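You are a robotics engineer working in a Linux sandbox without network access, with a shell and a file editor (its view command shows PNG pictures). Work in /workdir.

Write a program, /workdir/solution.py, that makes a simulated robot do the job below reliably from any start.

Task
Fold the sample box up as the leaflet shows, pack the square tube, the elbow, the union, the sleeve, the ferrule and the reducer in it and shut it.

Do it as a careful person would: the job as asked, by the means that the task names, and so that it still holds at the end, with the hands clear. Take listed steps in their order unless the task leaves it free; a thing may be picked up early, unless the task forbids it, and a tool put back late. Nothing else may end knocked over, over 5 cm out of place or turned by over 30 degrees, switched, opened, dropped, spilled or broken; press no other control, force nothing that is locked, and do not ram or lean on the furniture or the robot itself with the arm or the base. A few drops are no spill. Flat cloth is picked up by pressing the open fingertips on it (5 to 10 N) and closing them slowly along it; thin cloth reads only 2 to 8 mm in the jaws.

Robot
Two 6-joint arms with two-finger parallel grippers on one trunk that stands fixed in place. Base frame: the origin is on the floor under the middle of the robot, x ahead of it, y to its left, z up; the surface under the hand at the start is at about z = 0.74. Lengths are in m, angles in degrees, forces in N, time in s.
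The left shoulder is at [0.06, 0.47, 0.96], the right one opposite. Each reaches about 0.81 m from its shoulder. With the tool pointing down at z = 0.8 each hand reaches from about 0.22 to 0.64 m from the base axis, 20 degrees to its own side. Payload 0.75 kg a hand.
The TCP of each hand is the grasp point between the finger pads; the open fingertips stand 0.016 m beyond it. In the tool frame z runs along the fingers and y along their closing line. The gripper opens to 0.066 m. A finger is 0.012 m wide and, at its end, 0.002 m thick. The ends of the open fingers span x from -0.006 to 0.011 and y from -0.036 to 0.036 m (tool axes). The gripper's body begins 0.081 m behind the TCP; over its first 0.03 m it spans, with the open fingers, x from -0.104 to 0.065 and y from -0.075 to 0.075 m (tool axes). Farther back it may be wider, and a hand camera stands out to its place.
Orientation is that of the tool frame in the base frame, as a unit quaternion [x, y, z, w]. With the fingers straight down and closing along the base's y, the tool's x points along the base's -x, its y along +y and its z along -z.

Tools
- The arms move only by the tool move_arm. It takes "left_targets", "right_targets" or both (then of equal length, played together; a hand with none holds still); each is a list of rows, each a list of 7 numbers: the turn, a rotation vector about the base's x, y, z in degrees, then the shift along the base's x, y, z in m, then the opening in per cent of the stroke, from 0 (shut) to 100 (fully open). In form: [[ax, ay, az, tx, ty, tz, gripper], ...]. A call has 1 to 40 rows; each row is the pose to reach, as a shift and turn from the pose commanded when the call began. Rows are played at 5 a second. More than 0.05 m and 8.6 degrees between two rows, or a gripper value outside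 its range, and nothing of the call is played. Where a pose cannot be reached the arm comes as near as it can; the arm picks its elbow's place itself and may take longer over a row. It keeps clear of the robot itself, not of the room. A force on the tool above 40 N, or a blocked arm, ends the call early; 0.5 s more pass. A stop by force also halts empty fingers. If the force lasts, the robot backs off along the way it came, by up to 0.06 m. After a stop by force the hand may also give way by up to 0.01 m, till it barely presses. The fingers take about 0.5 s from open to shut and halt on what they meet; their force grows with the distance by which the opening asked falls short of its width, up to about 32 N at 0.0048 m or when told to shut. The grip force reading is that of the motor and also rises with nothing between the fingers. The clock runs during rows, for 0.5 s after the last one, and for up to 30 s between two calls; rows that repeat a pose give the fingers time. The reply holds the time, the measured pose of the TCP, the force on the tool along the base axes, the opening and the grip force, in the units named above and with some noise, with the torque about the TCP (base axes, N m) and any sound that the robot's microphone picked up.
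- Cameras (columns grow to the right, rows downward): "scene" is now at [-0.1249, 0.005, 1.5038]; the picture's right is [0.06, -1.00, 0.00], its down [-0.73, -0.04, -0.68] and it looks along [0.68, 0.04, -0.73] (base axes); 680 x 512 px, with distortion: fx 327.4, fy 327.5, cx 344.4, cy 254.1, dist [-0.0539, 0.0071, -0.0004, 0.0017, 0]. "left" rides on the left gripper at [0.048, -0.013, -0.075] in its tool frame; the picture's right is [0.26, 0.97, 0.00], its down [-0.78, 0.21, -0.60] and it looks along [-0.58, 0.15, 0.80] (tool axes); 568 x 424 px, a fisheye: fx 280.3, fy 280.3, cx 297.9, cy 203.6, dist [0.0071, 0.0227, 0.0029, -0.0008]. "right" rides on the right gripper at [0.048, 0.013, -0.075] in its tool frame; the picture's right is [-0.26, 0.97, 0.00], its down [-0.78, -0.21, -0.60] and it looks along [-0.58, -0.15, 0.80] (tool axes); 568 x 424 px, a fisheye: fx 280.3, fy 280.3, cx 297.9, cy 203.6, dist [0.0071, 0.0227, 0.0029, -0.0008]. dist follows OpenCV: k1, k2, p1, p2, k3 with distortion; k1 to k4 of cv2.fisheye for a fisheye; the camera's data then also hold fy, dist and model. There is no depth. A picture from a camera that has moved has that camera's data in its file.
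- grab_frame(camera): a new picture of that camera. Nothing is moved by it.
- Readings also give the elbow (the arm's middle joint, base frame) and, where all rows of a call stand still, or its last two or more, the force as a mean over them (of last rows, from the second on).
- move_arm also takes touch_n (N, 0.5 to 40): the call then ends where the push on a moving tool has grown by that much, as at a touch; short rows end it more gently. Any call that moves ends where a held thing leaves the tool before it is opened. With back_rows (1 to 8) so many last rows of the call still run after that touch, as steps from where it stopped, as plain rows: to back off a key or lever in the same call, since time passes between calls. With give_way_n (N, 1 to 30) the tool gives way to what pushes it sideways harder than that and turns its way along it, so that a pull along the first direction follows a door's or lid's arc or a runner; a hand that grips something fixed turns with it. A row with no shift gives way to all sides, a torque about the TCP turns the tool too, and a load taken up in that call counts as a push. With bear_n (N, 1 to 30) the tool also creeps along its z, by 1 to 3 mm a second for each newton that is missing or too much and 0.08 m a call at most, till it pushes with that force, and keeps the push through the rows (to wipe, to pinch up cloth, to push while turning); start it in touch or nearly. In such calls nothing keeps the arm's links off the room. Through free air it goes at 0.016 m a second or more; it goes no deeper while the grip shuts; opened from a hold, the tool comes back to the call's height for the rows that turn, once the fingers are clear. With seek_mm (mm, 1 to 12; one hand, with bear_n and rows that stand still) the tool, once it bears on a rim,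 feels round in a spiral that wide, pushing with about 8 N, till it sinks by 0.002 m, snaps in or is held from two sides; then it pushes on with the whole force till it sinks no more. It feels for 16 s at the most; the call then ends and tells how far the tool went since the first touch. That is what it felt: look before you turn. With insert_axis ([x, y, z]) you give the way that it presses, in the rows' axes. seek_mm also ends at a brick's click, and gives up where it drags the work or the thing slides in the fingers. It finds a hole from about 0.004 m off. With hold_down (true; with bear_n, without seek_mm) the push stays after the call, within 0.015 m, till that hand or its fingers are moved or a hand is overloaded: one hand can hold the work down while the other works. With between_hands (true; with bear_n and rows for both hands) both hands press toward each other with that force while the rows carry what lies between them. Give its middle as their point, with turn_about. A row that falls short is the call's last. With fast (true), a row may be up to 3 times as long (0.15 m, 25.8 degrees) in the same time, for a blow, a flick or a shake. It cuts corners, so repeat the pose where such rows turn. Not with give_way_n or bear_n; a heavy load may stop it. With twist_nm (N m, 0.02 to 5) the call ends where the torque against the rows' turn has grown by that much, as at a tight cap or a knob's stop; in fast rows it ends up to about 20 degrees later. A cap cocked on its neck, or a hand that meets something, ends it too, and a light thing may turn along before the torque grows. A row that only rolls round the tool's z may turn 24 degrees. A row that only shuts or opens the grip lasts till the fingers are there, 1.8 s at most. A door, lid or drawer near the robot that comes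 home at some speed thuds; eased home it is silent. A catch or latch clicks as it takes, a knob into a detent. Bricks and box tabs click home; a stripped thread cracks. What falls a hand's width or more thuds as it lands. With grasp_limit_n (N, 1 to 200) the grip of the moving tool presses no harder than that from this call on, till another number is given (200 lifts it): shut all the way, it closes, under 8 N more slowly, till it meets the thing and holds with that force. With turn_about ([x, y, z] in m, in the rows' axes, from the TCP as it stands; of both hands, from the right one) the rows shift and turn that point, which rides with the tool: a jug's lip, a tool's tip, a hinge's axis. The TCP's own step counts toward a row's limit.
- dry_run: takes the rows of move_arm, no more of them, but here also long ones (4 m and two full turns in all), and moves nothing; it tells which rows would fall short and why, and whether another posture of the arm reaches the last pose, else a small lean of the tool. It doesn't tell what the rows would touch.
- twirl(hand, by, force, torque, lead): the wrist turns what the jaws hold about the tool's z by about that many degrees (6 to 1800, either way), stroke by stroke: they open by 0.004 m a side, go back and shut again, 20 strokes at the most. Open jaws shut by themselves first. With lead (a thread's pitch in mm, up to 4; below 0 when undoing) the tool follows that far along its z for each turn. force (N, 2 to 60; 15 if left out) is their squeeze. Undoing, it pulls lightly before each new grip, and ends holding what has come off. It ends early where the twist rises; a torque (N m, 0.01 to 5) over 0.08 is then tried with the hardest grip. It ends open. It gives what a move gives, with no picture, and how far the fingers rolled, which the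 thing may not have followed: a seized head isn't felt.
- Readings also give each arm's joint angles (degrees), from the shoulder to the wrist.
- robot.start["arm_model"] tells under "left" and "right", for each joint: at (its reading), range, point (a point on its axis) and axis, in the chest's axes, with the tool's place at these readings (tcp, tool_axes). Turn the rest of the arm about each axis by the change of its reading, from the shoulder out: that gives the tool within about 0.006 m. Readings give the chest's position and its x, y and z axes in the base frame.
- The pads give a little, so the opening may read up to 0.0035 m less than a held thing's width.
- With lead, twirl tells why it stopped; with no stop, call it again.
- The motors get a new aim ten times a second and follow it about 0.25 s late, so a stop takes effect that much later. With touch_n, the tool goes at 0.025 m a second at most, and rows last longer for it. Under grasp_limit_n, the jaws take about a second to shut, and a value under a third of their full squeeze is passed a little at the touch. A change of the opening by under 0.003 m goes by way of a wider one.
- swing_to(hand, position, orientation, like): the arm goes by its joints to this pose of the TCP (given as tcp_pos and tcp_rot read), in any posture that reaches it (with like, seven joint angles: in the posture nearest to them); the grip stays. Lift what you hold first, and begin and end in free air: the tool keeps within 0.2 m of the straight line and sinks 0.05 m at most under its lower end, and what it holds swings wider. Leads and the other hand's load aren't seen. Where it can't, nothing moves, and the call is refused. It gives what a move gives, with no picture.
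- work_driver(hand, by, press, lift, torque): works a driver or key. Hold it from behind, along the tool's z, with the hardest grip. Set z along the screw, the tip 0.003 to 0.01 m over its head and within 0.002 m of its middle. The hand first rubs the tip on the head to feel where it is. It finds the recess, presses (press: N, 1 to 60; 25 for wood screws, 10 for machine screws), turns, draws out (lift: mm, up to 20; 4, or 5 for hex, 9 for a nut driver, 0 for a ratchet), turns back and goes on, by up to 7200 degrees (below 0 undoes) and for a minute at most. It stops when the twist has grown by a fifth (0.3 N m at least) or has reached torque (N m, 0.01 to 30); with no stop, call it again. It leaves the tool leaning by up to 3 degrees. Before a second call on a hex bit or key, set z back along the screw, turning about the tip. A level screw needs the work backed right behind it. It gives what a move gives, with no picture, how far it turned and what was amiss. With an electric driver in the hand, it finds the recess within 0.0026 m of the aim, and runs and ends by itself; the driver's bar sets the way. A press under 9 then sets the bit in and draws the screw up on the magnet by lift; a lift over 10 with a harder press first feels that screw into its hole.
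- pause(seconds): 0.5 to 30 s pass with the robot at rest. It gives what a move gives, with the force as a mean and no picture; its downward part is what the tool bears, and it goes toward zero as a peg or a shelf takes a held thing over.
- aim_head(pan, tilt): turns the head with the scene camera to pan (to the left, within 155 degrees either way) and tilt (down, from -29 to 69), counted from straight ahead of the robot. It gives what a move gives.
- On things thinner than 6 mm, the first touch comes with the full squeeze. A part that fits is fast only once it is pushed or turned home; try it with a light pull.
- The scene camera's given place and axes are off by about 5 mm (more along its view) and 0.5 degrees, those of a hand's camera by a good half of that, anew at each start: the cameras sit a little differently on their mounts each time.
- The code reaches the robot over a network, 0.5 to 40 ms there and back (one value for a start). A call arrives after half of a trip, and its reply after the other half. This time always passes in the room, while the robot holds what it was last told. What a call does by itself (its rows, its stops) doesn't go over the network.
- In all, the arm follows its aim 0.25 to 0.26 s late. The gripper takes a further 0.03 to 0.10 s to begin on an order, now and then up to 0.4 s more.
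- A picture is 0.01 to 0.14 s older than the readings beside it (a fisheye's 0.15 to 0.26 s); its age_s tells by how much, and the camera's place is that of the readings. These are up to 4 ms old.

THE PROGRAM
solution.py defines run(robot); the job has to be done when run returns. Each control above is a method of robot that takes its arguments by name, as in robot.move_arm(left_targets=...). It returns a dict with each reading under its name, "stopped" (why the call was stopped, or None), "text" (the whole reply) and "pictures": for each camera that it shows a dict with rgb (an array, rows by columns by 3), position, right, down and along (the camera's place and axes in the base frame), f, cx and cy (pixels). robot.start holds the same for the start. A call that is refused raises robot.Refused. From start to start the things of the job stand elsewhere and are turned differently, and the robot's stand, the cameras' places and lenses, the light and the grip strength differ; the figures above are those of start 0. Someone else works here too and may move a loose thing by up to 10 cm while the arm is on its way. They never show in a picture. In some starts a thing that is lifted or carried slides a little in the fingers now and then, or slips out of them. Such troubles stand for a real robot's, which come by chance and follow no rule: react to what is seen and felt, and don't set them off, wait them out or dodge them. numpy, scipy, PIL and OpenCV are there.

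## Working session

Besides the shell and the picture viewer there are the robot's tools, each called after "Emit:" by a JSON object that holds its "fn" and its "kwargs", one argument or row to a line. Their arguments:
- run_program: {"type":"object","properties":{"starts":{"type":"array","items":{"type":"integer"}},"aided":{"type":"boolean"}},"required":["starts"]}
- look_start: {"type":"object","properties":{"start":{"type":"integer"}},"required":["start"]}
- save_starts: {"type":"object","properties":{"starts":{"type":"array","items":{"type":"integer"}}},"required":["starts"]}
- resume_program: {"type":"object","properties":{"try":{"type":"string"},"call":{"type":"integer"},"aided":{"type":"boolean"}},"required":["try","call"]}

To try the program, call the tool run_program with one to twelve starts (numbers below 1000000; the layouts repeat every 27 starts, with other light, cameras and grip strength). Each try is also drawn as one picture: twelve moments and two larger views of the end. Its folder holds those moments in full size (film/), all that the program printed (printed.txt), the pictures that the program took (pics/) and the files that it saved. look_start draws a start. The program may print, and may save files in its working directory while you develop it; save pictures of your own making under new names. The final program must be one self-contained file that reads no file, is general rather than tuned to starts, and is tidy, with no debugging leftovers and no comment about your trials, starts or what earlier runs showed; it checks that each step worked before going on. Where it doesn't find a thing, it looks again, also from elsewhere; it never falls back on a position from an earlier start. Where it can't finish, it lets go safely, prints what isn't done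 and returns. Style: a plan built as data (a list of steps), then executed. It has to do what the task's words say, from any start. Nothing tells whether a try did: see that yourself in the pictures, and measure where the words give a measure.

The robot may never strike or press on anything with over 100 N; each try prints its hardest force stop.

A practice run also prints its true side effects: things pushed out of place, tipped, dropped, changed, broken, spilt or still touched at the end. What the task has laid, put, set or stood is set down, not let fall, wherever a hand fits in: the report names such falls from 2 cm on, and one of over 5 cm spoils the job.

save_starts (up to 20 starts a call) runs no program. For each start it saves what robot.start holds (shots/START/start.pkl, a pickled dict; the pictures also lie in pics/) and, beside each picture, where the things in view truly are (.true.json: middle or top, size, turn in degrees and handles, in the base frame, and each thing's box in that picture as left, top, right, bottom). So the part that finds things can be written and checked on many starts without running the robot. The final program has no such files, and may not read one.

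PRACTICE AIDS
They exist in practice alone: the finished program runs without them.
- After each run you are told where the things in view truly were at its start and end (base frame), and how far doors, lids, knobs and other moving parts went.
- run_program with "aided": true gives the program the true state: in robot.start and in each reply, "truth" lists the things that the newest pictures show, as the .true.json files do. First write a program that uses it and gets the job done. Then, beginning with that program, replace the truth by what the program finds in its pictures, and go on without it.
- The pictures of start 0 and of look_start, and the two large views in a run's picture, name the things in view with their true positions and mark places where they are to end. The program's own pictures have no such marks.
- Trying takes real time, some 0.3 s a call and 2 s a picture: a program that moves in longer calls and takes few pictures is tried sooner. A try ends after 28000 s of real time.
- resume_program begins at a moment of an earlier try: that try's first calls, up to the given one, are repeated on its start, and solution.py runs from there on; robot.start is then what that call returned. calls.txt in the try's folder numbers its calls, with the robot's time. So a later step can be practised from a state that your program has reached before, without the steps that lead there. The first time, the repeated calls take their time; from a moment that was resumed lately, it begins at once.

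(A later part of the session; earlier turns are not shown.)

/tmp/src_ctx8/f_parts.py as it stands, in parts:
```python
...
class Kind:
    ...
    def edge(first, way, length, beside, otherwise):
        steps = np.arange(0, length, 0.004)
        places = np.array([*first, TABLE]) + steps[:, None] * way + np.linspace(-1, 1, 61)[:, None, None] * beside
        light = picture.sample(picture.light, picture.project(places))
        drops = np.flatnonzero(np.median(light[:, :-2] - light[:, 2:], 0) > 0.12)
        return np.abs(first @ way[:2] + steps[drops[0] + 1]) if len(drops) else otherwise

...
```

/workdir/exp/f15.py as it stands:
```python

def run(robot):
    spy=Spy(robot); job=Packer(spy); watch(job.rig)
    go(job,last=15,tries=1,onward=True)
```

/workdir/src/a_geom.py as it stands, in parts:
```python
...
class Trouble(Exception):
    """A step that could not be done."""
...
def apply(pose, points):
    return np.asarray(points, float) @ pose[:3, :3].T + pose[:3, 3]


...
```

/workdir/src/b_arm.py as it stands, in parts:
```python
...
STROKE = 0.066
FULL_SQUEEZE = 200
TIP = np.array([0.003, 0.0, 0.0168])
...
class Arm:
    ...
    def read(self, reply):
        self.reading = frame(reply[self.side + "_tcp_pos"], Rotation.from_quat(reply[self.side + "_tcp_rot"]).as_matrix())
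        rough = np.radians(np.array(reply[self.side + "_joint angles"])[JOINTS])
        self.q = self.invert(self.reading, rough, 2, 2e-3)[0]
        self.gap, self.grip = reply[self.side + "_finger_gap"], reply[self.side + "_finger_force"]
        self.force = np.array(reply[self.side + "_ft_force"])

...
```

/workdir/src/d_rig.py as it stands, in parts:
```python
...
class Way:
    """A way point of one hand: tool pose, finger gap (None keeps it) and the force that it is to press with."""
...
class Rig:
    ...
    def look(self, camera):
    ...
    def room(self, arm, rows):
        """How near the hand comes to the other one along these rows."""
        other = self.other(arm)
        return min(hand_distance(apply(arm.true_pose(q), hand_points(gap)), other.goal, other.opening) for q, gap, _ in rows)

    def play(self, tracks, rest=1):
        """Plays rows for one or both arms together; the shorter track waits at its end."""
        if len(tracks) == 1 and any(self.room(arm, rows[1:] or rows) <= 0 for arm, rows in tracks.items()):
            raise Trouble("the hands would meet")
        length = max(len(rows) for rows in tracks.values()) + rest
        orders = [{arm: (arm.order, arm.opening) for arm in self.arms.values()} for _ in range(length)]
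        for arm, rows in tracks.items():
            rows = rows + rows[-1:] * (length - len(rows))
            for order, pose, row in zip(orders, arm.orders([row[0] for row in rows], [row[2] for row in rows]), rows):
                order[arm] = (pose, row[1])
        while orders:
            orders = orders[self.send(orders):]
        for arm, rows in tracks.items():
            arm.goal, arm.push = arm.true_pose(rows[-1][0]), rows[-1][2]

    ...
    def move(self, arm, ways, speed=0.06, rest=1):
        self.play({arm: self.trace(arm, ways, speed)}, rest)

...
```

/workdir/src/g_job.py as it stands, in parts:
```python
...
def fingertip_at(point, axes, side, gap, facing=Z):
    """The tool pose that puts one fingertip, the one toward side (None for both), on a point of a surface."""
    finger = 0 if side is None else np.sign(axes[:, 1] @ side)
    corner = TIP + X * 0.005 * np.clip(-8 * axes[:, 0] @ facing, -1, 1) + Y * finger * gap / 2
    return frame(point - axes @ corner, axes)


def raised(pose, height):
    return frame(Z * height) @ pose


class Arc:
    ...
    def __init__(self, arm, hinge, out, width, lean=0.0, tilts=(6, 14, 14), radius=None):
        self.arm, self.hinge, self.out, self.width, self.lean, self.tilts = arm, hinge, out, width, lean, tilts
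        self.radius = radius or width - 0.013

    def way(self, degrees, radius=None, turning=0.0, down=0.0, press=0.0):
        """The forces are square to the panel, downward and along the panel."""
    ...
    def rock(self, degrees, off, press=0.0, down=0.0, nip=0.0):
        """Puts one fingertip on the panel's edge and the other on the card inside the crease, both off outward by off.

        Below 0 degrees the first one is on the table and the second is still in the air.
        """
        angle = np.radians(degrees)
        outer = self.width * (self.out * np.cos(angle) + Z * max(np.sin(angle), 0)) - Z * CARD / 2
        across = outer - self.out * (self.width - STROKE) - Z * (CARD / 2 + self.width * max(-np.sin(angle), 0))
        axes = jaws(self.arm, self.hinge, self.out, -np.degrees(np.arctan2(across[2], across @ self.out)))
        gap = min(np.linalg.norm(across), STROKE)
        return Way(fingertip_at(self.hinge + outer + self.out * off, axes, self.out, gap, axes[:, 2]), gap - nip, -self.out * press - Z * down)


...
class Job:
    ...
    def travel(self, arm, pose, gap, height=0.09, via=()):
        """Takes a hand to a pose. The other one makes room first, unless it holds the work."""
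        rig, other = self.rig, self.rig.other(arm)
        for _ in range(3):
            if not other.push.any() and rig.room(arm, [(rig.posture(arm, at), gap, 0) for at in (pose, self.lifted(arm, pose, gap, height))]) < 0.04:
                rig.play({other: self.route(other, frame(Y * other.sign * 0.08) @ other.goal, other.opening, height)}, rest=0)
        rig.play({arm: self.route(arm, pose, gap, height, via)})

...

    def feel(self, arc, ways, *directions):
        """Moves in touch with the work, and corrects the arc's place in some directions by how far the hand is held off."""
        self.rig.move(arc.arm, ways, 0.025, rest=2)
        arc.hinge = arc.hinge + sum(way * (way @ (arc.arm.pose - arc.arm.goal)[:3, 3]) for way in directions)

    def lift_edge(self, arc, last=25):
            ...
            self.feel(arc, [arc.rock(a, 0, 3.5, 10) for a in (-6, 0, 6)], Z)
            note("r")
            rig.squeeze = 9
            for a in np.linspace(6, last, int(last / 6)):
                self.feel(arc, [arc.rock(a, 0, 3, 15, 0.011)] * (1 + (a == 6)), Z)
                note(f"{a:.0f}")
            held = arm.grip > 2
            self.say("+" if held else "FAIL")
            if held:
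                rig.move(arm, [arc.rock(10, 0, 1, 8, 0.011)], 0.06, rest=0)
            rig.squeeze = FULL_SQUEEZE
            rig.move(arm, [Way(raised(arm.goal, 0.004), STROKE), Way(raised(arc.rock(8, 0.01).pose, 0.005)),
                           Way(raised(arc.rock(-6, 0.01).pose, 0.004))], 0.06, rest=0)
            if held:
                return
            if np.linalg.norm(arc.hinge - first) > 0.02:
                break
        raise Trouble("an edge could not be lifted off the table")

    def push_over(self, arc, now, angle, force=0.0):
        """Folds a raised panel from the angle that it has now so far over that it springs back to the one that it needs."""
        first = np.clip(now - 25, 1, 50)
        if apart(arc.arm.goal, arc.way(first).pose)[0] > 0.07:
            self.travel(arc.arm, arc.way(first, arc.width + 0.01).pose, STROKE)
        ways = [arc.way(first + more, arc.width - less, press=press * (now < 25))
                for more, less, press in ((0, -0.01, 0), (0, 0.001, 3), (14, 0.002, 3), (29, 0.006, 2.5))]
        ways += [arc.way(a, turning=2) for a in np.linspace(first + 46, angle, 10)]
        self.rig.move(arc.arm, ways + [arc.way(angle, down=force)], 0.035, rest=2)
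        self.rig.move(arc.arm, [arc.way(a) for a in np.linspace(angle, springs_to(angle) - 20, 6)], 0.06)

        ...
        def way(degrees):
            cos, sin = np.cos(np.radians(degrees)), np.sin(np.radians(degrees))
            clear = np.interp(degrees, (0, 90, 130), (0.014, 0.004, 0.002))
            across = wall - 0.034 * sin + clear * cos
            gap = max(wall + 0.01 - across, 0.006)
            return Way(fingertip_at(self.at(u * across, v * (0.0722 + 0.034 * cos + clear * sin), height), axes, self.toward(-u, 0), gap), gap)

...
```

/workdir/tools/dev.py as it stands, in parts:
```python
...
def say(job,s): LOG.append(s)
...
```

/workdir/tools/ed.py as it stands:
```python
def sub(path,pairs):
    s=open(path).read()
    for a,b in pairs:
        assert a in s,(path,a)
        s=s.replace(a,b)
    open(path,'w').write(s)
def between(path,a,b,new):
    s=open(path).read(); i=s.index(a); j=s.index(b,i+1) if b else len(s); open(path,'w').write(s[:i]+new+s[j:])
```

Emit:
{"fn": "run_program", "kwargs": {
  "starts": [12,10,7],
  "aided": true
}}

```text
start 12: the program ran to its end; ended at 949 s after 546 calls; force stops 0; side effects: none; picture: runs/077_start12/film.png
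truly, at the start (base frame, m): sample box middle [0.409, 0.037, 0.741], turned -180.0 degrees; square tube middle [0.642, 0.426, 0.75], turned 44.0 degrees; sample box inside top [0.409, 0.036, 0.742], turned -180.0 degrees; elbow middle [0.422, 0.386, 0.752], turned -74.0 degrees; union middle [0.674, 0.343, 0.755], turned -92.0 degrees; sleeve middle [0.631, -0.371, 0.75], turned 3.0 degrees; ferrule middle [0.408, -0.326, 0.751], turned -142.0 degrees; reducer middle [0.309, -0.344, 0.755], turned -159.0 degrees; sample box inner wall middle [0.408, 0.198, 0.741], turned to -0.0 degrees (shut 90.0, open 0.0); sample box wall top middle [0.408, 0.169, 0.741], turned to -0.0 degrees (shut 90.0, open 0.0); sample box front wall middle [0.408, 0.139, 0.741], turned to -0.0 degrees (shut 90.0, open 0.0); sample box right lid wing middle [0.292, -0.167, 0.741], turned to 0.0 degrees (shut 90.0, open 0.0); sample box right front ear middle [0.281, 0.138, 0.741], turned to -0.0 degrees (shut 90.0, open 0.0); sample box right back ear middle [0.282, -0.064, 0.741], turned to 0.0 degrees (shut 90.0, open 0.0); sample box lid middle [0.41, -0.162, 0.741], turned to 0.0 degrees (shut 90.0, open 0.0); sample box back wall middle [0.41, -0.064, 0.741], turned to -0.0 degrees (shut 90.0, open 0.0)
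truly, at the end (base frame, m): sample box middle [0.363, 0.044, 0.741], turned 179.0 degrees; square tube middle [0.642, 0.426, 0.75], turned 44.0 degrees; sample box inside top [0.363, 0.043, 0.742], turned 179.0 degrees; elbow middle [0.422, 0.386, 0.752], turned -74.0 degrees; union middle [0.674, 0.343, 0.755], turned -92.0 degrees; sleeve middle [0.631, -0.371, 0.75], turned 3.0 degrees; ferrule middle [0.467, -0.398, 0.751], turned -170.0 degrees; reducer middle [0.349, -0.417, 0.755], turned 171.0 degrees; sample box right lid wing middle [0.263, -0.157, 0.766], turned to 91.7 degrees (shut 90.0, open 0.0); sample box right front ear middle [0.289, 0.118, 0.771], turned to 89.3 degrees (shut 90.0, open 0.0); sample box lid middle [0.36, -0.155, 0.745], turned to -1.5 degrees (shut 90.0, open 0.0); sample box inner wall middle [0.365, 0.204, 0.745], turned to 6.7 degrees (shut 90.0, open 0.0); sample box lid flap middle [0.359, -0.239, 0.766], turned to 56.3 degrees (shut 90.0, open 0.0); sample box wall top middle [0.365, 0.175, 0.741], turned to 1.2 degrees (shut 90.0, open 0.0); sample box front wall middle [0.364, 0.146, 0.741], turned to 0.4 degrees (shut 90.0, open 0.0); sample box right back ear middle [0.287, -0.027, 0.771], turned to 89.7 degrees (shut 90.0, open 0.0)
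truly, parts that move: sample box inner wall turns from 90 (shut) to 0 (open) degrees: -0 at the start, -0.3 to 21.7 on the way, 6.7 at the end; sample box wall top turns from 90 (shut) to 0 (open) degrees: -0 at the start, -2.7 to 13.2 on the way, 1.2 at the end; sample box front wall turns from 90 (shut) to 0 (open) degrees: -0 at the start, -1 to 8.2 on the way, 0.4 at the end; sample box right lid wing turns from 90 (shut) to 0 (open) degrees: 0 at the start, 0 to 172 on the way, 91.7 at the end; sample box right front ear turns from 90 (shut) to 0 (open) degrees: -0 at the start, -58.4 to 172 on the way, 89.3 at the end; sample box right back ear turns from 90 (shut) to 0 (open) degrees: 0 at the start, -66.8 to 172 on the way, 89.7 at the end; sample box lid turns from 90 (shut) to 0 (open) degrees: 0 at the start, -1.5 to 12.9 on the way, -1.5 at the end; sample box back wall turns from 90 (shut) to 0 (open) degrees: -0 at the start, -0.2 to 2.8 on the way, 2.8 at the end
 12:-5,-0.9 g66/8 19:-5,-2.4 g53/0 25:-5,-2.5 g53/0 FAIL p:-10,-0.1 p:-12,-0.1 r:-12,-0.8 6:-12,-1.3 g66/8 12:-12,-0.9 g66/7 19:-12,-0.9 g65/7 25:-12,-0.8 g63/8 + [99 0.93 moved 11 6 Lside 82 Lfe -23 Lbe -22]
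4 140 [105 0.90 Lfe -21/-18] [111 0.92 Lbe -18/-18] p:-5,-0.2 =1 p:-6,-0.2 =1 r:-6,-0.6 =6 6:-6,-0.7 g66/7 =6 12:-6,-1.0 g66/7 =12 19:-6,-0.9 g65/8 =18 25:-6,-1.2 g65/8 =24 + [140 0.93 Rside 83 Rfe -27/-28 Rbe -31/-32]
5 157 [146 0.88] [157 0.91 Lfe 92]
6 167 [167 0.90 Rfe 92/91]
7 177 [177 0.88 Lbe 92]
8 187 [187 0.89 Rbe 91/91]
220 ~wedge 417 7 -179.0 t0 Rbe 91 Rside 85 Lbe 91 inner 7 Rfe 90 Lfe 90 Lside 80 l d[-1, 2, -1] F[2, 0, 3] g66 r d[-2, -2, 1] F[6, 10, 17] g0
9 230 p:-4,-1.0 p:-4,-1.0 r:-4,-1.0 =3 =3 6:-4,-1.2 g66/7 =3 =3 12:-4,-1.1 g66/8 =6 =6 18:-4,-1.2 g65/8 =9 =8 24:-4,-1.1 g64/7 =12 =11 30:-4,-0.8 g64/7 =16 =13 36:-4,-0.9 g64/7 =22 =13 + [230 0.87 moved 31 1 top 4/1]
crease the inner wall: the fold is not as it should be
NOT DONE crease the inner wall
10 283 [236 0.85 Rside 85/85 Lside 81/80 Lfe 92/90 Lbe 91/91] w2.1 w1.7 w1.5 w0.0 w0.3 w0.2 w0.1 clicks 0 [283 0.84 front -1/0 top 0/0 inner 8/6]
roll the front wall over the ears: the fold is not as it should be
NOT DONE roll the front wall over the ears
11 378 [290 0.82] [296 0.82] p:-4,-1.6 p:-6,-1.6 r:-6,-1.3 =6 6:-6,-1.5 g66/7 =6 12:-6,-2.3 g54/0 19:-6,-2.8 g54/0 25:-6,-3.0 g52/0 FAIL p:-10,-1.5 p:-11,-1.5 r:-11,-1.3 =6 6:-11,-1.5 g66/7 =6 12:-11,-2.5 g54/0 19:-11,-2.7 g53/0 25:-11,-3.1 g53/0 FAIL p:-13,-1.6 =1 p:-14,-1.6 =1 r:-14,-1.4 =5 6:-14,-1.6 g66/8 =5 12:-14,-3.0 g54/0 =1 19:-14,-2.8 g54/0 =1 25:-14,-2.9 g53/0 =1 FAIL p:-17,-1.2 =2 p:-17,-1.2 =2 r:-17,-1.4 =6 6:-17,-1.6 g66/8 =6 12:-17,-1.3 g65/8 =13 19:-17,-1.3 g65/8 =18 25:-17,-0.9 g63/7 =25 + [378 0.89 moved 10 8 Lwing 92/92]
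12 480 [384 0.88] [390 0.88] [396 0.88] [402 0.88] [408 0.89] [414 0.89] [420 0.89] [426 0.89] [432 0.88] p:-4,-0.7 p:-4,-0.7 r:-4,-1.3 =5 6:-4,-1.4 g66/8 =5 12:-4,-1.7 g66/7 =10 19:-4,-2.8 g53/0 =1 25:-4,-3.1 g53/0 =1 FAIL p:-8,-0.7 =1 p:-9,-0.7 =1 r:-9,-1.5 =6 6:-9,-1.5 g66/8 =6 12:-9,-1.6 g66/8 =11 19:-9,-1.5 g65/7 =18 25:-9,-1.6 g64/7 =24 + [480 0.89 moved 17 4 Rwing 92/92]
13 517 [486 0.85] p:-1,-1.6 =1 p:-1,-1.6 =1 r:-1,-1.6 =6 6:-1,-1.6 g66/8 =6 12:-1,-1.7 g66/7 =12 19:-1,-1.9 g65/7 =18 25:-1,-1.6 g64/7 =24 + [517 0.90 flap 52/56]
14 545 [523 0.86] [529 0.83] [545 0.86 moved 50 0 back 2 lid 0/-2]
stand the back wall up: the fold is not as it should be
NOT DONE stand the back wall up
DONE t 949.0

start 10: the program crashed; ended at 764 s after 469 calls; force stops 3, the hardest at 44 N; side effects: sample box lid is still touched; picture: runs/077_start10/film.png
truly, at the start (base frame, m): sample box middle [0.416, -0.04, 0.741], turned 28.0 degrees; square tube middle [0.338, 0.325, 0.75], turned -141.0 degrees; sample box inside top [0.415, -0.039, 0.742], turned 28.0 degrees; elbow middle [0.563, 0.3, 0.752], turned -120.0 degrees; union middle [0.638, -0.095, 0.755], turned 57.0 degrees; sleeve middle [0.312, -0.533, 0.75], turned -92.0 degrees; ferrule middle [0.474, -0.352, 0.751], turned 138.0 degrees; reducer middle [0.349, -0.43, 0.755], turned 151.0 degrees; sample box back wall middle [0.368, 0.049, 0.741], turned to -0.0 degrees (shut 90.0, open 0.0); sample box lid middle [0.321, 0.135, 0.741], turned to -0.0 degrees (shut 90.0, open 0.0); sample box right lid wing middle [0.423, 0.195, 0.741], turned to 0.0 degrees (shut 90.0, open 0.0); sample box left lid wing middle [0.215, 0.082, 0.741], turned to 0.0 degrees (shut 90.0, open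 0.0); sample box right back ear middle [0.48, 0.109, 0.741], turned to 0.0 degrees (shut 90.0, open 0.0); sample box left back ear middle [0.255, -0.012, 0.741], turned to 0.0 degrees (shut 90.0, open 0.0); sample box lid flap middle [0.276, 0.218, 0.741], turned to 0.0 degrees (shut 90.0, open 0.0); sample box right side middle [0.529, 0.021, 0.741], turned to -0.0 degrees (shut 90.0, open 0.0)
truly, at the end (base frame, m): sample box middle [0.404, -0.12, 0.741], turned -1.0 degrees; square tube middle [0.349, 0.358, 0.75], turned 179.0 degrees; sample box inside top [0.404, -0.119, 0.742], turned -1.0 degrees; elbow middle [0.565, 0.382, 0.752], turned -52.0 degrees; sleeve middle [0.312, -0.533, 0.75], turned -92.0 degrees; ferrule middle [0.474, -0.352, 0.751], turned 138.0 degrees; reducer middle [0.349, -0.43, 0.755], turned 151.0 degrees; sample box lid flap middle [0.41, 0.174, 0.741], turned to 0.5 degrees (shut 90.0, open 0.0); sample box lid middle [0.409, 0.08, 0.741], turned to 0.1 degrees (shut 90.0, open 0.0); sample box back wall middle [0.406, -0.018, 0.741], turned to -0.1 degrees (shut 90.0, open 0.0); sample box right lid wing middle [0.505, 0.081, 0.762], turned to 91.8 degrees (shut 90.0, open 0.0); sample box left lid wing middle [0.312, 0.085, 0.762], turned to 92.1 degrees (shut 90.0, open 0.0); sample box left back ear middle [0.279, -0.016, 0.742], turned to 0.6 degrees (shut 90.0, open 0.0); sample box right side middle [0.518, -0.122, 0.765], turned to 63.3 degrees (shut 90.0, open 0.0); sample box left side middle [0.276, -0.117, 0.742], turned to 2.1 degrees (shut 90.0, open 0.0); sample box right front ear middle [0.49, -0.195, 0.778], turned to 89.1 degrees (shut 90.0, open 0.0)
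truly, parts that move: sample box back wall turns from 90 (shut) to 0 (open) degrees: -0 at the start, -0.3 to 1.1 on the way, -0.1 at the end; sample box lid turns from 90 (shut) to 0 (open) degrees: -0 at the start, -0.1 to 0.3 on the way, 0.1 at the end; sample box right lid wing turns from 90 (shut) to 0 (open) degrees: 0 at the start, 0 to 172 on the way, 91.8 at the end; sample box left lid wing turns from 90 (shut) to 0 (open) degrees: 0 at the start, 0 to 172 on the way, 92.1 at the end; sample box right back ear turns from 90 (shut) to 0 (open) degrees: 0 at the start, -37 to 172 on the way, 90 at the end; sample box left back ear turns from 90 (shut) to 0 (open) degrees: 0 at the start, 0 to 0.8 on the way, 0.6 at the end; sample box lid flap turns from 90 (shut) to 0 (open) degrees: 0 at the start, 0 to 11.4 on the way, 0.5 at the end; sample box right side turns from 90 (shut) to 0 (open) degrees: -0 at the start, -0 to 153.9 on the way, 63.3 at the end
 the fold is not as it should be
NOT DONE roll the front wall over the ears
11 372 [324 0.85] p:-5,-0.8 p:-5,-0.8 r:-5,-0.6 =5 6:-5,-1.1 g65/9 =5 12:-5,-1.0 g64/9 =10 19:-5,-2.4 g54/0 25:-5,-2.3 g53/0 FAIL p:-10,-0.6 =1 p:-12,-0.6 =1 r:-12,-0.7 =5 6:-12,-1.0 g65/6 =5 12:-12,-0.8 g64/8 =9 19:-12,-1.0 g63/6 =15 25:-12,-0.7 g62/8 =21 + [372 0.92 moved 6 5 Rwing 93]
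12 432 [378 0.86 Rwing 93/92] [384 0.84] p:-3,-1.1 p:-3,-1.1 r:-3,-1.2 =6 6:-3,-1.3 g66/9 =6 12:-3,-1.4 g65/8 =11 19:-3,-2.5 g54/0 =1 25:-3,-3.3 g51/0 =1 FAIL p:-6,-0.8 =1 p:-6,-0.8 =1 r:-6,-1.1 =6 6:-6,-1.2 g66/9 =6 12:-6,-1.6 g65/8 =12 19:-6,-1.5 g65/7 =18 25:-6,-1.4 g64/8 =24 + [432 0.91 Lwing 92/92]
  [469 move_arm] stopped in row 2 (left hand): the force on the tool passed its limit at 42 N 
13 469 p:-1,-1.0 p:-1,-1.0 r:-1,-1.3 =5 6:-1,-1.3 g65/10 =5 12:-1,-1.4 g66/8 =11 19:-1,-2.5 g53/0 25:-1,-3.0 g53/0 FAIL p:-3,-0.6 p:-2,-0.6 r:-2,-0.9 =6 6:-2,-1.1 g66/9 =6 12:-2,-1.2 g65/8 =11 19:-2,-2.8 g53/0 25:-2,-3.1 g52/0 FAIL
crease the lid's flap: stopped in row 2 (left hand): the force on the tool passed its limit at 42 N (the readings are from after the stop); the commanded pose is now the measured one
NOT DONE crease the lid's flap
Traceback (most recent call last):
  File "solution.py", line 1956, in run
    go(job,last=15,tries=1,onward=True)
    ~~^^^^^^^^^^^^^^^^^^^^^^^^^^^^^^^^^
  File "solution.py", line 1926, in go
    job.let_go(); job.stand_by(job.front,job.rear)
                  ~~~~~~~~~~~~^^^^^^^^^^^^^^^^^^^^
  File "solution.py", line 1190, in stand_by
    tracks[arm] = self.route(arm, self.lifted(arm, pose, STROKE, height), STROKE, height)
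                  ~~~~~~~~~~^^^^^^^^^^^^^^^^^^^^^^^^^^^^^^^^^^^^^^^^^^^^^^^^^^^^^^^^^^^^^
  File "solution.py", line 1158, in route
    rig.move(arm, [Way(raised(lifted(arm.goal, arm.opening), 0.02))], 0.1)
    ~~~~~~~~^^^^^^^^^^^^^^^^^^^^^^^^^^^^^^^^^^^^^^^^^^^^^^^^^^^^^^^^^^^^^^
  File "solution.py", line 687, in move
    self.play({arm: self.trace(arm, ways, speed)}, rest)
    ~~~~~~~~~^^^^^^^^^^^^^^^^^^^^^^^^^^^^^^^^^^^^^^^^^^^
  File "solution.py", line 1866, in checked
    return play(self,tracks,rest,**k)
  File "solution.py", line 647, in play
    raise Trouble("the hands would meet")
<run_path>.Trouble: the hands would meet

start 7: the program ran to its end; ended at 850 s after 480 calls; force stops 2, the hardest at 42 N; side effects: none; picture: runs/077_start7/film.png
truly, at the start (base frame, m): sample box middle [0.442, 0.01, 0.741], turned 180.0 degrees; square tube middle [0.298, 0.448, 0.75], turned -30.0 degrees; sample box inside top [0.442, 0.009, 0.742], turned 180.0 degrees; elbow middle [0.475, 0.386, 0.752], turned -103.0 degrees; union middle [0.596, 0.264, 0.755], turned 92.0 degrees; sleeve middle [0.518, -0.3, 0.752], turned 121.0 degrees; ferrule middle [0.389, -0.353, 0.751], turned -144.0 degrees; reducer middle [0.466, -0.507, 0.755], turned -48.0 degrees; sample box lid middle [0.441, -0.19, 0.741], turned to 0.0 degrees (shut 90.0, open 0.0); sample box right lid wing middle [0.323, -0.193, 0.741], turned to -0.0 degrees (shut 90.0, open 0.0); sample box back wall middle [0.442, -0.092, 0.741], turned to -0.0 degrees (shut 90.0, open 0.0); sample box right back ear middle [0.314, -0.091, 0.741], turned to -0.0 degrees (shut 90.0, open 0.0); sample box lid flap middle [0.441, -0.284, 0.741], turned to -0.0 degrees (shut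 90.0, open 0.0); sample box right front ear middle [0.315, 0.112, 0.741], turned to -0.0 degrees (shut 90.0, open 0.0); sample box left lid wing middle [0.56, -0.194, 0.741], turned to 0.0 degrees (shut 90.0, open 0.0); sample box right side middle [0.314, 0.01, 0.741], turned to -0.0 degrees (shut 90.0, open 0.0)
truly, at the end (base frame, m): sample box middle [0.349, 0.049, 0.741], turned -179.0 degrees; square tube middle [0.298, 0.448, 0.75], turned -30.0 degrees; sample box inside top [0.349, 0.048, 0.742], turned -179.0 degrees; elbow middle [0.475, 0.386, 0.752], turned -103.0 degrees; union middle [0.578, 0.355, 0.755], turned 1.0 degrees; sleeve middle [0.528, -0.386, 0.75], turned 106.0 degrees; ferrule middle [0.387, -0.387, 0.751], turned -161.0 degrees; reducer middle [0.466, -0.507, 0.755], turned -48.0 degrees; sample box right lid wing middle [0.256, -0.155, 0.767], turned to 92.1 degrees (shut 90.0, open 0.0); sample box inner wall middle [0.346, 0.209, 0.743], turned to 1.2 degrees (shut 90.0, open 0.0); sample box lid middle [0.353, -0.15, 0.746], turned to -1.5 degrees (shut 90.0, open 0.0); sample box wall top middle [0.347, 0.18, 0.742], turned to 1.2 degrees (shut 90.0, open 0.0); sample box lid flap middle [0.354, -0.233, 0.768], turned to 56.6 degrees (shut 90.0, open 0.0); sample box front wall middle [0.347, 0.151, 0.741], turned to 0.5 degrees (shut 90.0, open 0.0); sample box right front ear middle [0.22, 0.149, 0.742], turned to 1.2 degrees (shut 90.0, open 0.0); sample box back wall middle [0.351, -0.052, 0.743], turned to 3.2 degrees (shut 90.0, open 0.0)
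truly, parts that move: sample box lid turns from 90 (shut) to 0 (open) degrees: 0 at the start, -1.5 to 12.6 on the way, -1.5 at the end; sample box right lid wing turns from 90 (shut) to 0 (open) degrees: -0 at the start, -0 to 172 on the way, 92.1 at the end; sample box back wall turns from 90 (shut) to 0 (open) degrees: -0 at the start, -0.4 to 24.8 on the way, 3.2 at the end; sample box right back ear turns from 90 (shut) to 0 (open) degrees: -0 at the start, -0 to 1 on the way, 0.6 at the end; sample box lid flap turns from 90 (shut) to 0 (open) degrees: -0 at the start, -0.2 to 109.2 on the way, 56.6 at the end; sample box right front ear turns from 90 (shut) to 0 (open) degrees: -0 at the start, -0 to 1.2 on the way, 1.2 at the end; sample box left lid wing turns from 90 (shut) to 0 (open) degrees: 0 at the start, 0 to 172 on the way, 91.6 at the end; sample box right side turns from 90 (shut) to 0 (open) degrees: -0 at the start, -0 to 10.9 on the way, 0.4 at the end
 (left hand): the force on the tool passed its limit at 40 N 
4 164 [120 0.87 Lfe -27/-24] [126 0.88] p:-5,0.4 p:-6,0.4 r:-6,-0.2 =5 6:-6,-0.2 g66/9 =5 12:-6,-0.6 g66/8 =10 19:-6,-1.9 g53/0 25:-6,-2.4 g52/0 FAIL p:-9,0.7 p:-10,0.7 r:-10,-0.3 =5 6:-10,-0.3 g66/9 =5 12:-10,-0.3 g66/8 =11 19:-10,-1.8 g53/0 25:-10,-2.4 g53/0 FAIL
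stand the near side wall up: stopped in row 2 (left hand): the force on the tool passed its limit at 40 N (the readings are from after the stop); the commanded pose is now the measured one
NOT DONE stand the near side wall up
5 192 [175 0.88 Lbe -28/-25] [181 0.89] [192 0.93 Lfe 92]
6 202 [202 0.93 Rfe 1/0]
fold the near front ear in: the fold is not as it should be
NOT DONE fold the near front ear in
7 213 [213 0.92 Lbe 89]
8 223 [223 0.91 Rbe 1]
fold the near back ear in: the fold is not as it should be
NOT DONE fold the near back ear in
  [248 move_arm] stopped in row 2 (left hand): the force on the tool passed its limit at 42 N 
9 248 p:-1,-0.9 p:-1,-0.9 r:-1,-1.0 =2 =3 6:-1,-0.9 g66/9 =3 =3 12:-1,-0.7 g65/9 =6 =6 18:-1,-0.8 g65/7 =9 =8 24:-1,-2.7 g52/0 =1 30:-1,-3.0 g52/0 =1 36:-1,-3.1 g51/0 =1 FAIL
crease the inner wall: stopped in row 2 (left hand): the force on the tool passed its limit at 42 N (the readings are from after the stop); the commanded pose is now the measured one
NOT DONE crease the inner wall
10 305 [258 0.87 Lside 83/82 Lfe 92/90 Lbe 90/92] w2.0 w1.7 w0.9 w1.2 w1.3 w0.7 w0.0 clicks 0 [305 0.90 front -1/0 top -8/0 inner 9/-0]
roll the front wall over the ears: the fold is not as it should be
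NOT DONE roll the front wall over the ears
11 343 [312 0.87] p:-4,-2.3 p:-5,-2.3 r:-5,-1.6 =6 6:-5,-2.4 g66/10 =6 12:-5,-2.1 g66/8 =11 19:-5,-1.9 g65/6 =18 25:-5,-1.3 g64/8 =24 + [343 0.93 Lwing 93]
12 414 [349 0.89 Lwing 93/92] p:-4,1.0 p:-5,1.0 r:-5,-0.7 =4 6:-5,-1.0 g66/9 =4 12:-5,-1.2 g65/8 =10 19:-5,-2.5 g53/0 =1 25:-5,-2.7 g53/0 =1 FAIL p:-9,1.0 p:-9,1.0 r:-9,-0.4 =5 6:-9,-0.7 g66/9 =5 12:-9,-1.5 g54/0 =1 19:-9,-2.2 g53/0 =1 25:-9,-2.8 g52/0 =1 FAIL p:-10,1.0 =1 p:-10,1.0 =1 r:-10,-0.9 =5 6:-10,-1.1 g66/10 =5 12:-10,-1.1 g65/8 =11 19:-10,-1.4 g65/7 =18 25:-10,-1.3 g64/9 =24 + [414 0.91 Rwing 93/92]
13 451 [420 0.88] p:-0,-2.4 p:-0,-2.4 r:-0,-1.7 =6 6:-0,-1.9 g66/10 =6 12:-0,-2.1 g65/8 =12 19:-0,-1.9 g65/7 =18 25:-0,-1.6 g64/9 =25 + [451 0.91 flap 54/56]
14 479 [457 0.84] [463 0.82] [479 0.88 moved 50 0 back 3 lid -0/-2]
stand the back wall up: the fold is not as it should be
NOT DONE stand the back wall up
DONE t 850.5
```

```bash
cd /workdir && grep -v "^$" runs/077_start10/printed.txt | head -14 | cut -c1-900; head -8 runs/077_start7/printed.txt | tail -5| cut -c1-900;  head -4 runs/077_start12/printed.txt | tail -1| cut -c1-900
```

```text
0 27 
1 29 <29 squ 0.83 e5 elb 1.03 e9 uni 1.10 e7 sle 1.11 e10 fer 1.15 e7 red 1.62 e8>
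2 56 (31 squ 0.80 d3 e4) gap 19.0 gap 19.0 (38 squ 0.97 d1 e4) (40 elb 1.49 d2 e6) gap 23.4 gap 23.3 (47 elb 1.44 d4 e9) (49 uni 1.13 d1 e8) gap 33.6 gap 33.6 (56 uni 0.81 d5 e9)
3 143 [62 0.85] [68 0.83 moved 7 5] [74 0.84] [80 0.84] p:-5,-1.1 p:-6,-1.1 r:-6,-1.7 =5 6:-6,-1.6 g65/6 =5 12:-6,-1.8 g65/5 =11 19:-6,-2.6 g56/0 25:-6,-3.3 g53/0 FAIL p:-10,-1.6 p:-11,-1.6 r:-11,-1.7 =5 6:-11,-1.4 g66/8 =6 12:-11,-1.4 g65/8 =12 19:-11,-3.2 g54/0 25:-11,-3.2 g53/0 FAIL p:-15,-1.5 p:-15,-1.5 r:-15,-1.6 =5 6:-15,-1.4 g66/10 =6 12:-15,-1.6 g65/6 =10 19:-15,-1.4 g64/8 =16 25:-15,-1.4 g64/7 =22 + [143 0.91 moved 13 5 Rside 83 Rfe -25 Rbe -24]
  [176 move_arm] stopped in row 2 (right hand): the force on the tool passed its limit at 40 N 
4 176 [149 0.86 Rfe -24/-20] [155 0.87] p:-6,-1.5 p:-6,-1.5 r:-6,-2.1 =5 6:-6,-2.1 g66/9 =5 12:-6,-2.2 g65/8 =11 19:-6,-2.3 g65/7 =17 25:-6,-4.2 g52/0 =1 FAIL
stand the near side wall up: stopped in row 2 (right hand): the force on the tool passed its limit at 40 N (the readings are from after the stop); the commanded pose is now the measured one
NOT DONE stand the near side wall up
5 204 [187 0.86 Rbe -22/-20] [193 0.86] [204 0.90 Rfe 91]
6 214 [214 0.89 Lfe 0/0]
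fold the near front ear in: the fold is not as it should be
NOT DONE fold the near front ear in
7 225 [225 0.90 Rbe 92]
8 235 [235 0.90 Lbe 2]
3 114 [62 0.87] [68 0.85] p:-4,-0.5 =1 p:-4,-0.5 =1 r:-4,-0.8 =5 6:-4,-0.9 g65/8 =5 12:-4,-0.8 g65/6 =11 19:-4,-0.5 g64/9 =18 25:-4,-2.1 g54/0 =3 FAIL p:-9,-0.4 =4 p:-9,-0.4 =4 r:-9,-0.8 =8 6:-9,-0.9 g65/6 =8 12:-9,-0.9 g64/8 =14 19:-9,-0.5 g64/7 =20 25:-9,-0.5 g62/8 =26 + [114 0.92 Lside 85 Lfe -30 Lbe -30]
  [164 move_arm] stopped in row 2 (left hand): the force on the tool passed its limit at 40 N 
4 164 [120 0.87 Lfe -27/-24] [126 0.88] p:-5,0.4 p:-6,0.4 r:-6,-0.2 =5 6:-6,-0.2 g66/9 =5 12:-6,-0.6 g66/8 =10 19:-6,-1.9 g53/0 25:-6,-2.4 g52/0 FAIL p:-9,0.7 p:-10,0.7 r:-10,-0.3 =5 6:-10,-0.3 g66/9 =5 12:-10,-0.3 g66/8 =11 19:-10,-1.8 g53/0 25:-10,-2.4 g53/0 FAIL
stand the near side wall up: stopped in row 2 (left hand): the force on the tool passed its limit at 40 N (the readings are from after the stop); the commanded pose is now the measured one
NOT DONE stand the near side wall up
3 99 [53 0.86] p:-4,-0.6 p:-5,-0.6 r:-5,-1.1 6:-5,-1.5 g66/7 12:-5,-0.9 g66/8 19:-5,-2.4 g53/0 25:-5,-2.5 g53/0 FAIL p:-10,-0.1 p:-12,-0.1 r:-12,-0.8 6:-12,-1.3 g66/8 12:-12,-0.9 g66/7 19:-12,-0.9 g65/7 25:-12,-0.8 g63/8 + [99 0.93 moved 11 6 Lside 82 Lfe -23 Lbe -22]
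```

```bash
cd /workdir && cat > /tmp/e.py <<'EOF'
exec(open('/workdir/tools/ed.py').read())
between('/workdir/src/g_job.py','    def feel(','    def push_over(','''    def feel(self, arc, ways, direction):
        """Moves in touch with the work, and corrects the arc's place in one direction by how far the finger is held off."""
        self.rig.move(arc.arm, ways, 0.03, rest=2)
        arc.hinge = arc.hinge + direction * (direction @ arc.miss())

    def lift_edge(self, arc, last=25):
        """Bends a flat panel up till its edge stays off the table.

        One finger pushes against the edge. Then the hand rocks over onto the other finger, pinches and takes the edge along.
        """
        rig, arm, first = self.rig, arc.arm, arc.hinge
        self.travel(arm, raised(arc.rock(-6, 0.01).pose, 0.008), STROKE)
        while np.linalg.norm(arc.hinge - first) < 0.02 and arc.tries < 5:
            def note(tag):
                rig.look(arm.side); t = rig.robot.truth; d = arc.hinge - first
                self.say(f"{tag}:{(d + arc.miss() * (rig.squeeze < 99)) @ arc.out * 1000:.0f},{d[2] * 1000:.1f}" + (f" g{arm.gap * 1000:.0f}/{arm.grip:.0f} F{np.linalg.norm(arm.force):.0f}" if rig.squeeze < 99 else "") + "".join(f"={v['now']:.0f}" for n, v in t.items() if n in self.watched and v["call"] == rig.robot.n and v["now"] > 0.5))
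            arc.tries += 1
            for _ in range(2):
                self.feel(arc, [arc.rock(-6, 0.01, down=4)], Z)
            for press in (5.5, 4.5):
                self.feel(arc, [arc.rock(-6, 0, press, 3)], arc.out)
            self.feel(arc, [arc.rock(a, 0, 3.5, 12) for a in (-6, 0, 6)], Z)
            note("r")
            rig.squeeze = 16
            for a in np.linspace(6, last, round(last / 9)):
                self.feel(arc, [arc.rock(a, 0, 4, 15, 0.011)] * (1 + (a == 6)), Z)
                note(f"{a:.0f}")
                held = arc.miss() @ arc.out > -0.007
                if not held:
                    break
            self.say("+" if held else "FAIL")
            rig.squeeze = FULL_SQUEEZE
            rig.move(arm, [Way(arm.goal), Way(raised(arm.goal, 0.004), STROKE), Way(raised(arc.rock(8, 0.01).pose, 0.006)),
                           Way(raised(arc.rock(-6, 0.01).pose, 0.005))], 0.06, rest=0)
            if held:
                return
        raise Trouble("an edge could not be lifted off the table")

''')
sub('/workdir/src/g_job.py',[
("        while np.linalg.norm(arc.hinge - first) < 0.02 and arc.tries < 5:\n","        for _ in range(5):\n"),
("            arc.tries += 1\n",""),
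("            if held:\n                return\n        raise","            if held:\n                return\n            if np.linalg.norm(arc.hinge - first) > 0.02:\n                break\n        raise"),
("""        return Way(fingertip_at(self.hinge + outer + self.out * off, axes, self.out, gap, axes[:, 2]), gap - nip, -self.out * press - Z * down)
""","""        self.tip = self.hinge + outer + self.out * off
        return Way(fingertip_at(self.tip, axes, self.out, gap, axes[:, 2]), gap - nip, -self.out * press - Z * down)

    def miss(self):
        \"\"\"How far the outer fingertip is from where the last rocking way point puts it.\"\"\"
        pose = self.arm.pose
        return apply(pose, TIP + Y * np.sign(pose[:3, 1] @ self.out) * self.arm.gap / 2) - self.tip
"""),
("        self.radius = radius or width - 0.013\n","        self.radius, self.tip = radius or width - 0.013, None\n"),
("""        ways = [arc.way(first + more, arc.width - less, press=press * (now < 25))
                for more, less, press in ((0, -0.01, 0), (0, 0.001, 3), (14, 0.002, 3), (29, 0.006, 2.5))]
""","""        under = arc.width - 0.012 * np.tan(np.radians(arc.tilts[0]))
        ways = [arc.way(first, arc.width + 0.01)]
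        ways += [arc.way(first + more, under - less, press=3 * (now < 25)) for more, less in ((0, 0), (14, 0.001), (29, 0.005))]
"""),
])
sub('/workdir/src/d_rig.py',[("any(self.room(arm, rows[1:] or rows) <= 0 for","any(not arm.lost and self.room(arm, rows[1:] or rows) <= 0 for")])
EOF
python3 /tmp/e.py; sed -i 's/last=15/last=14/' exp/f15.py; python3 tools/build.py exp/f15.py
```

```text
(no output)
```

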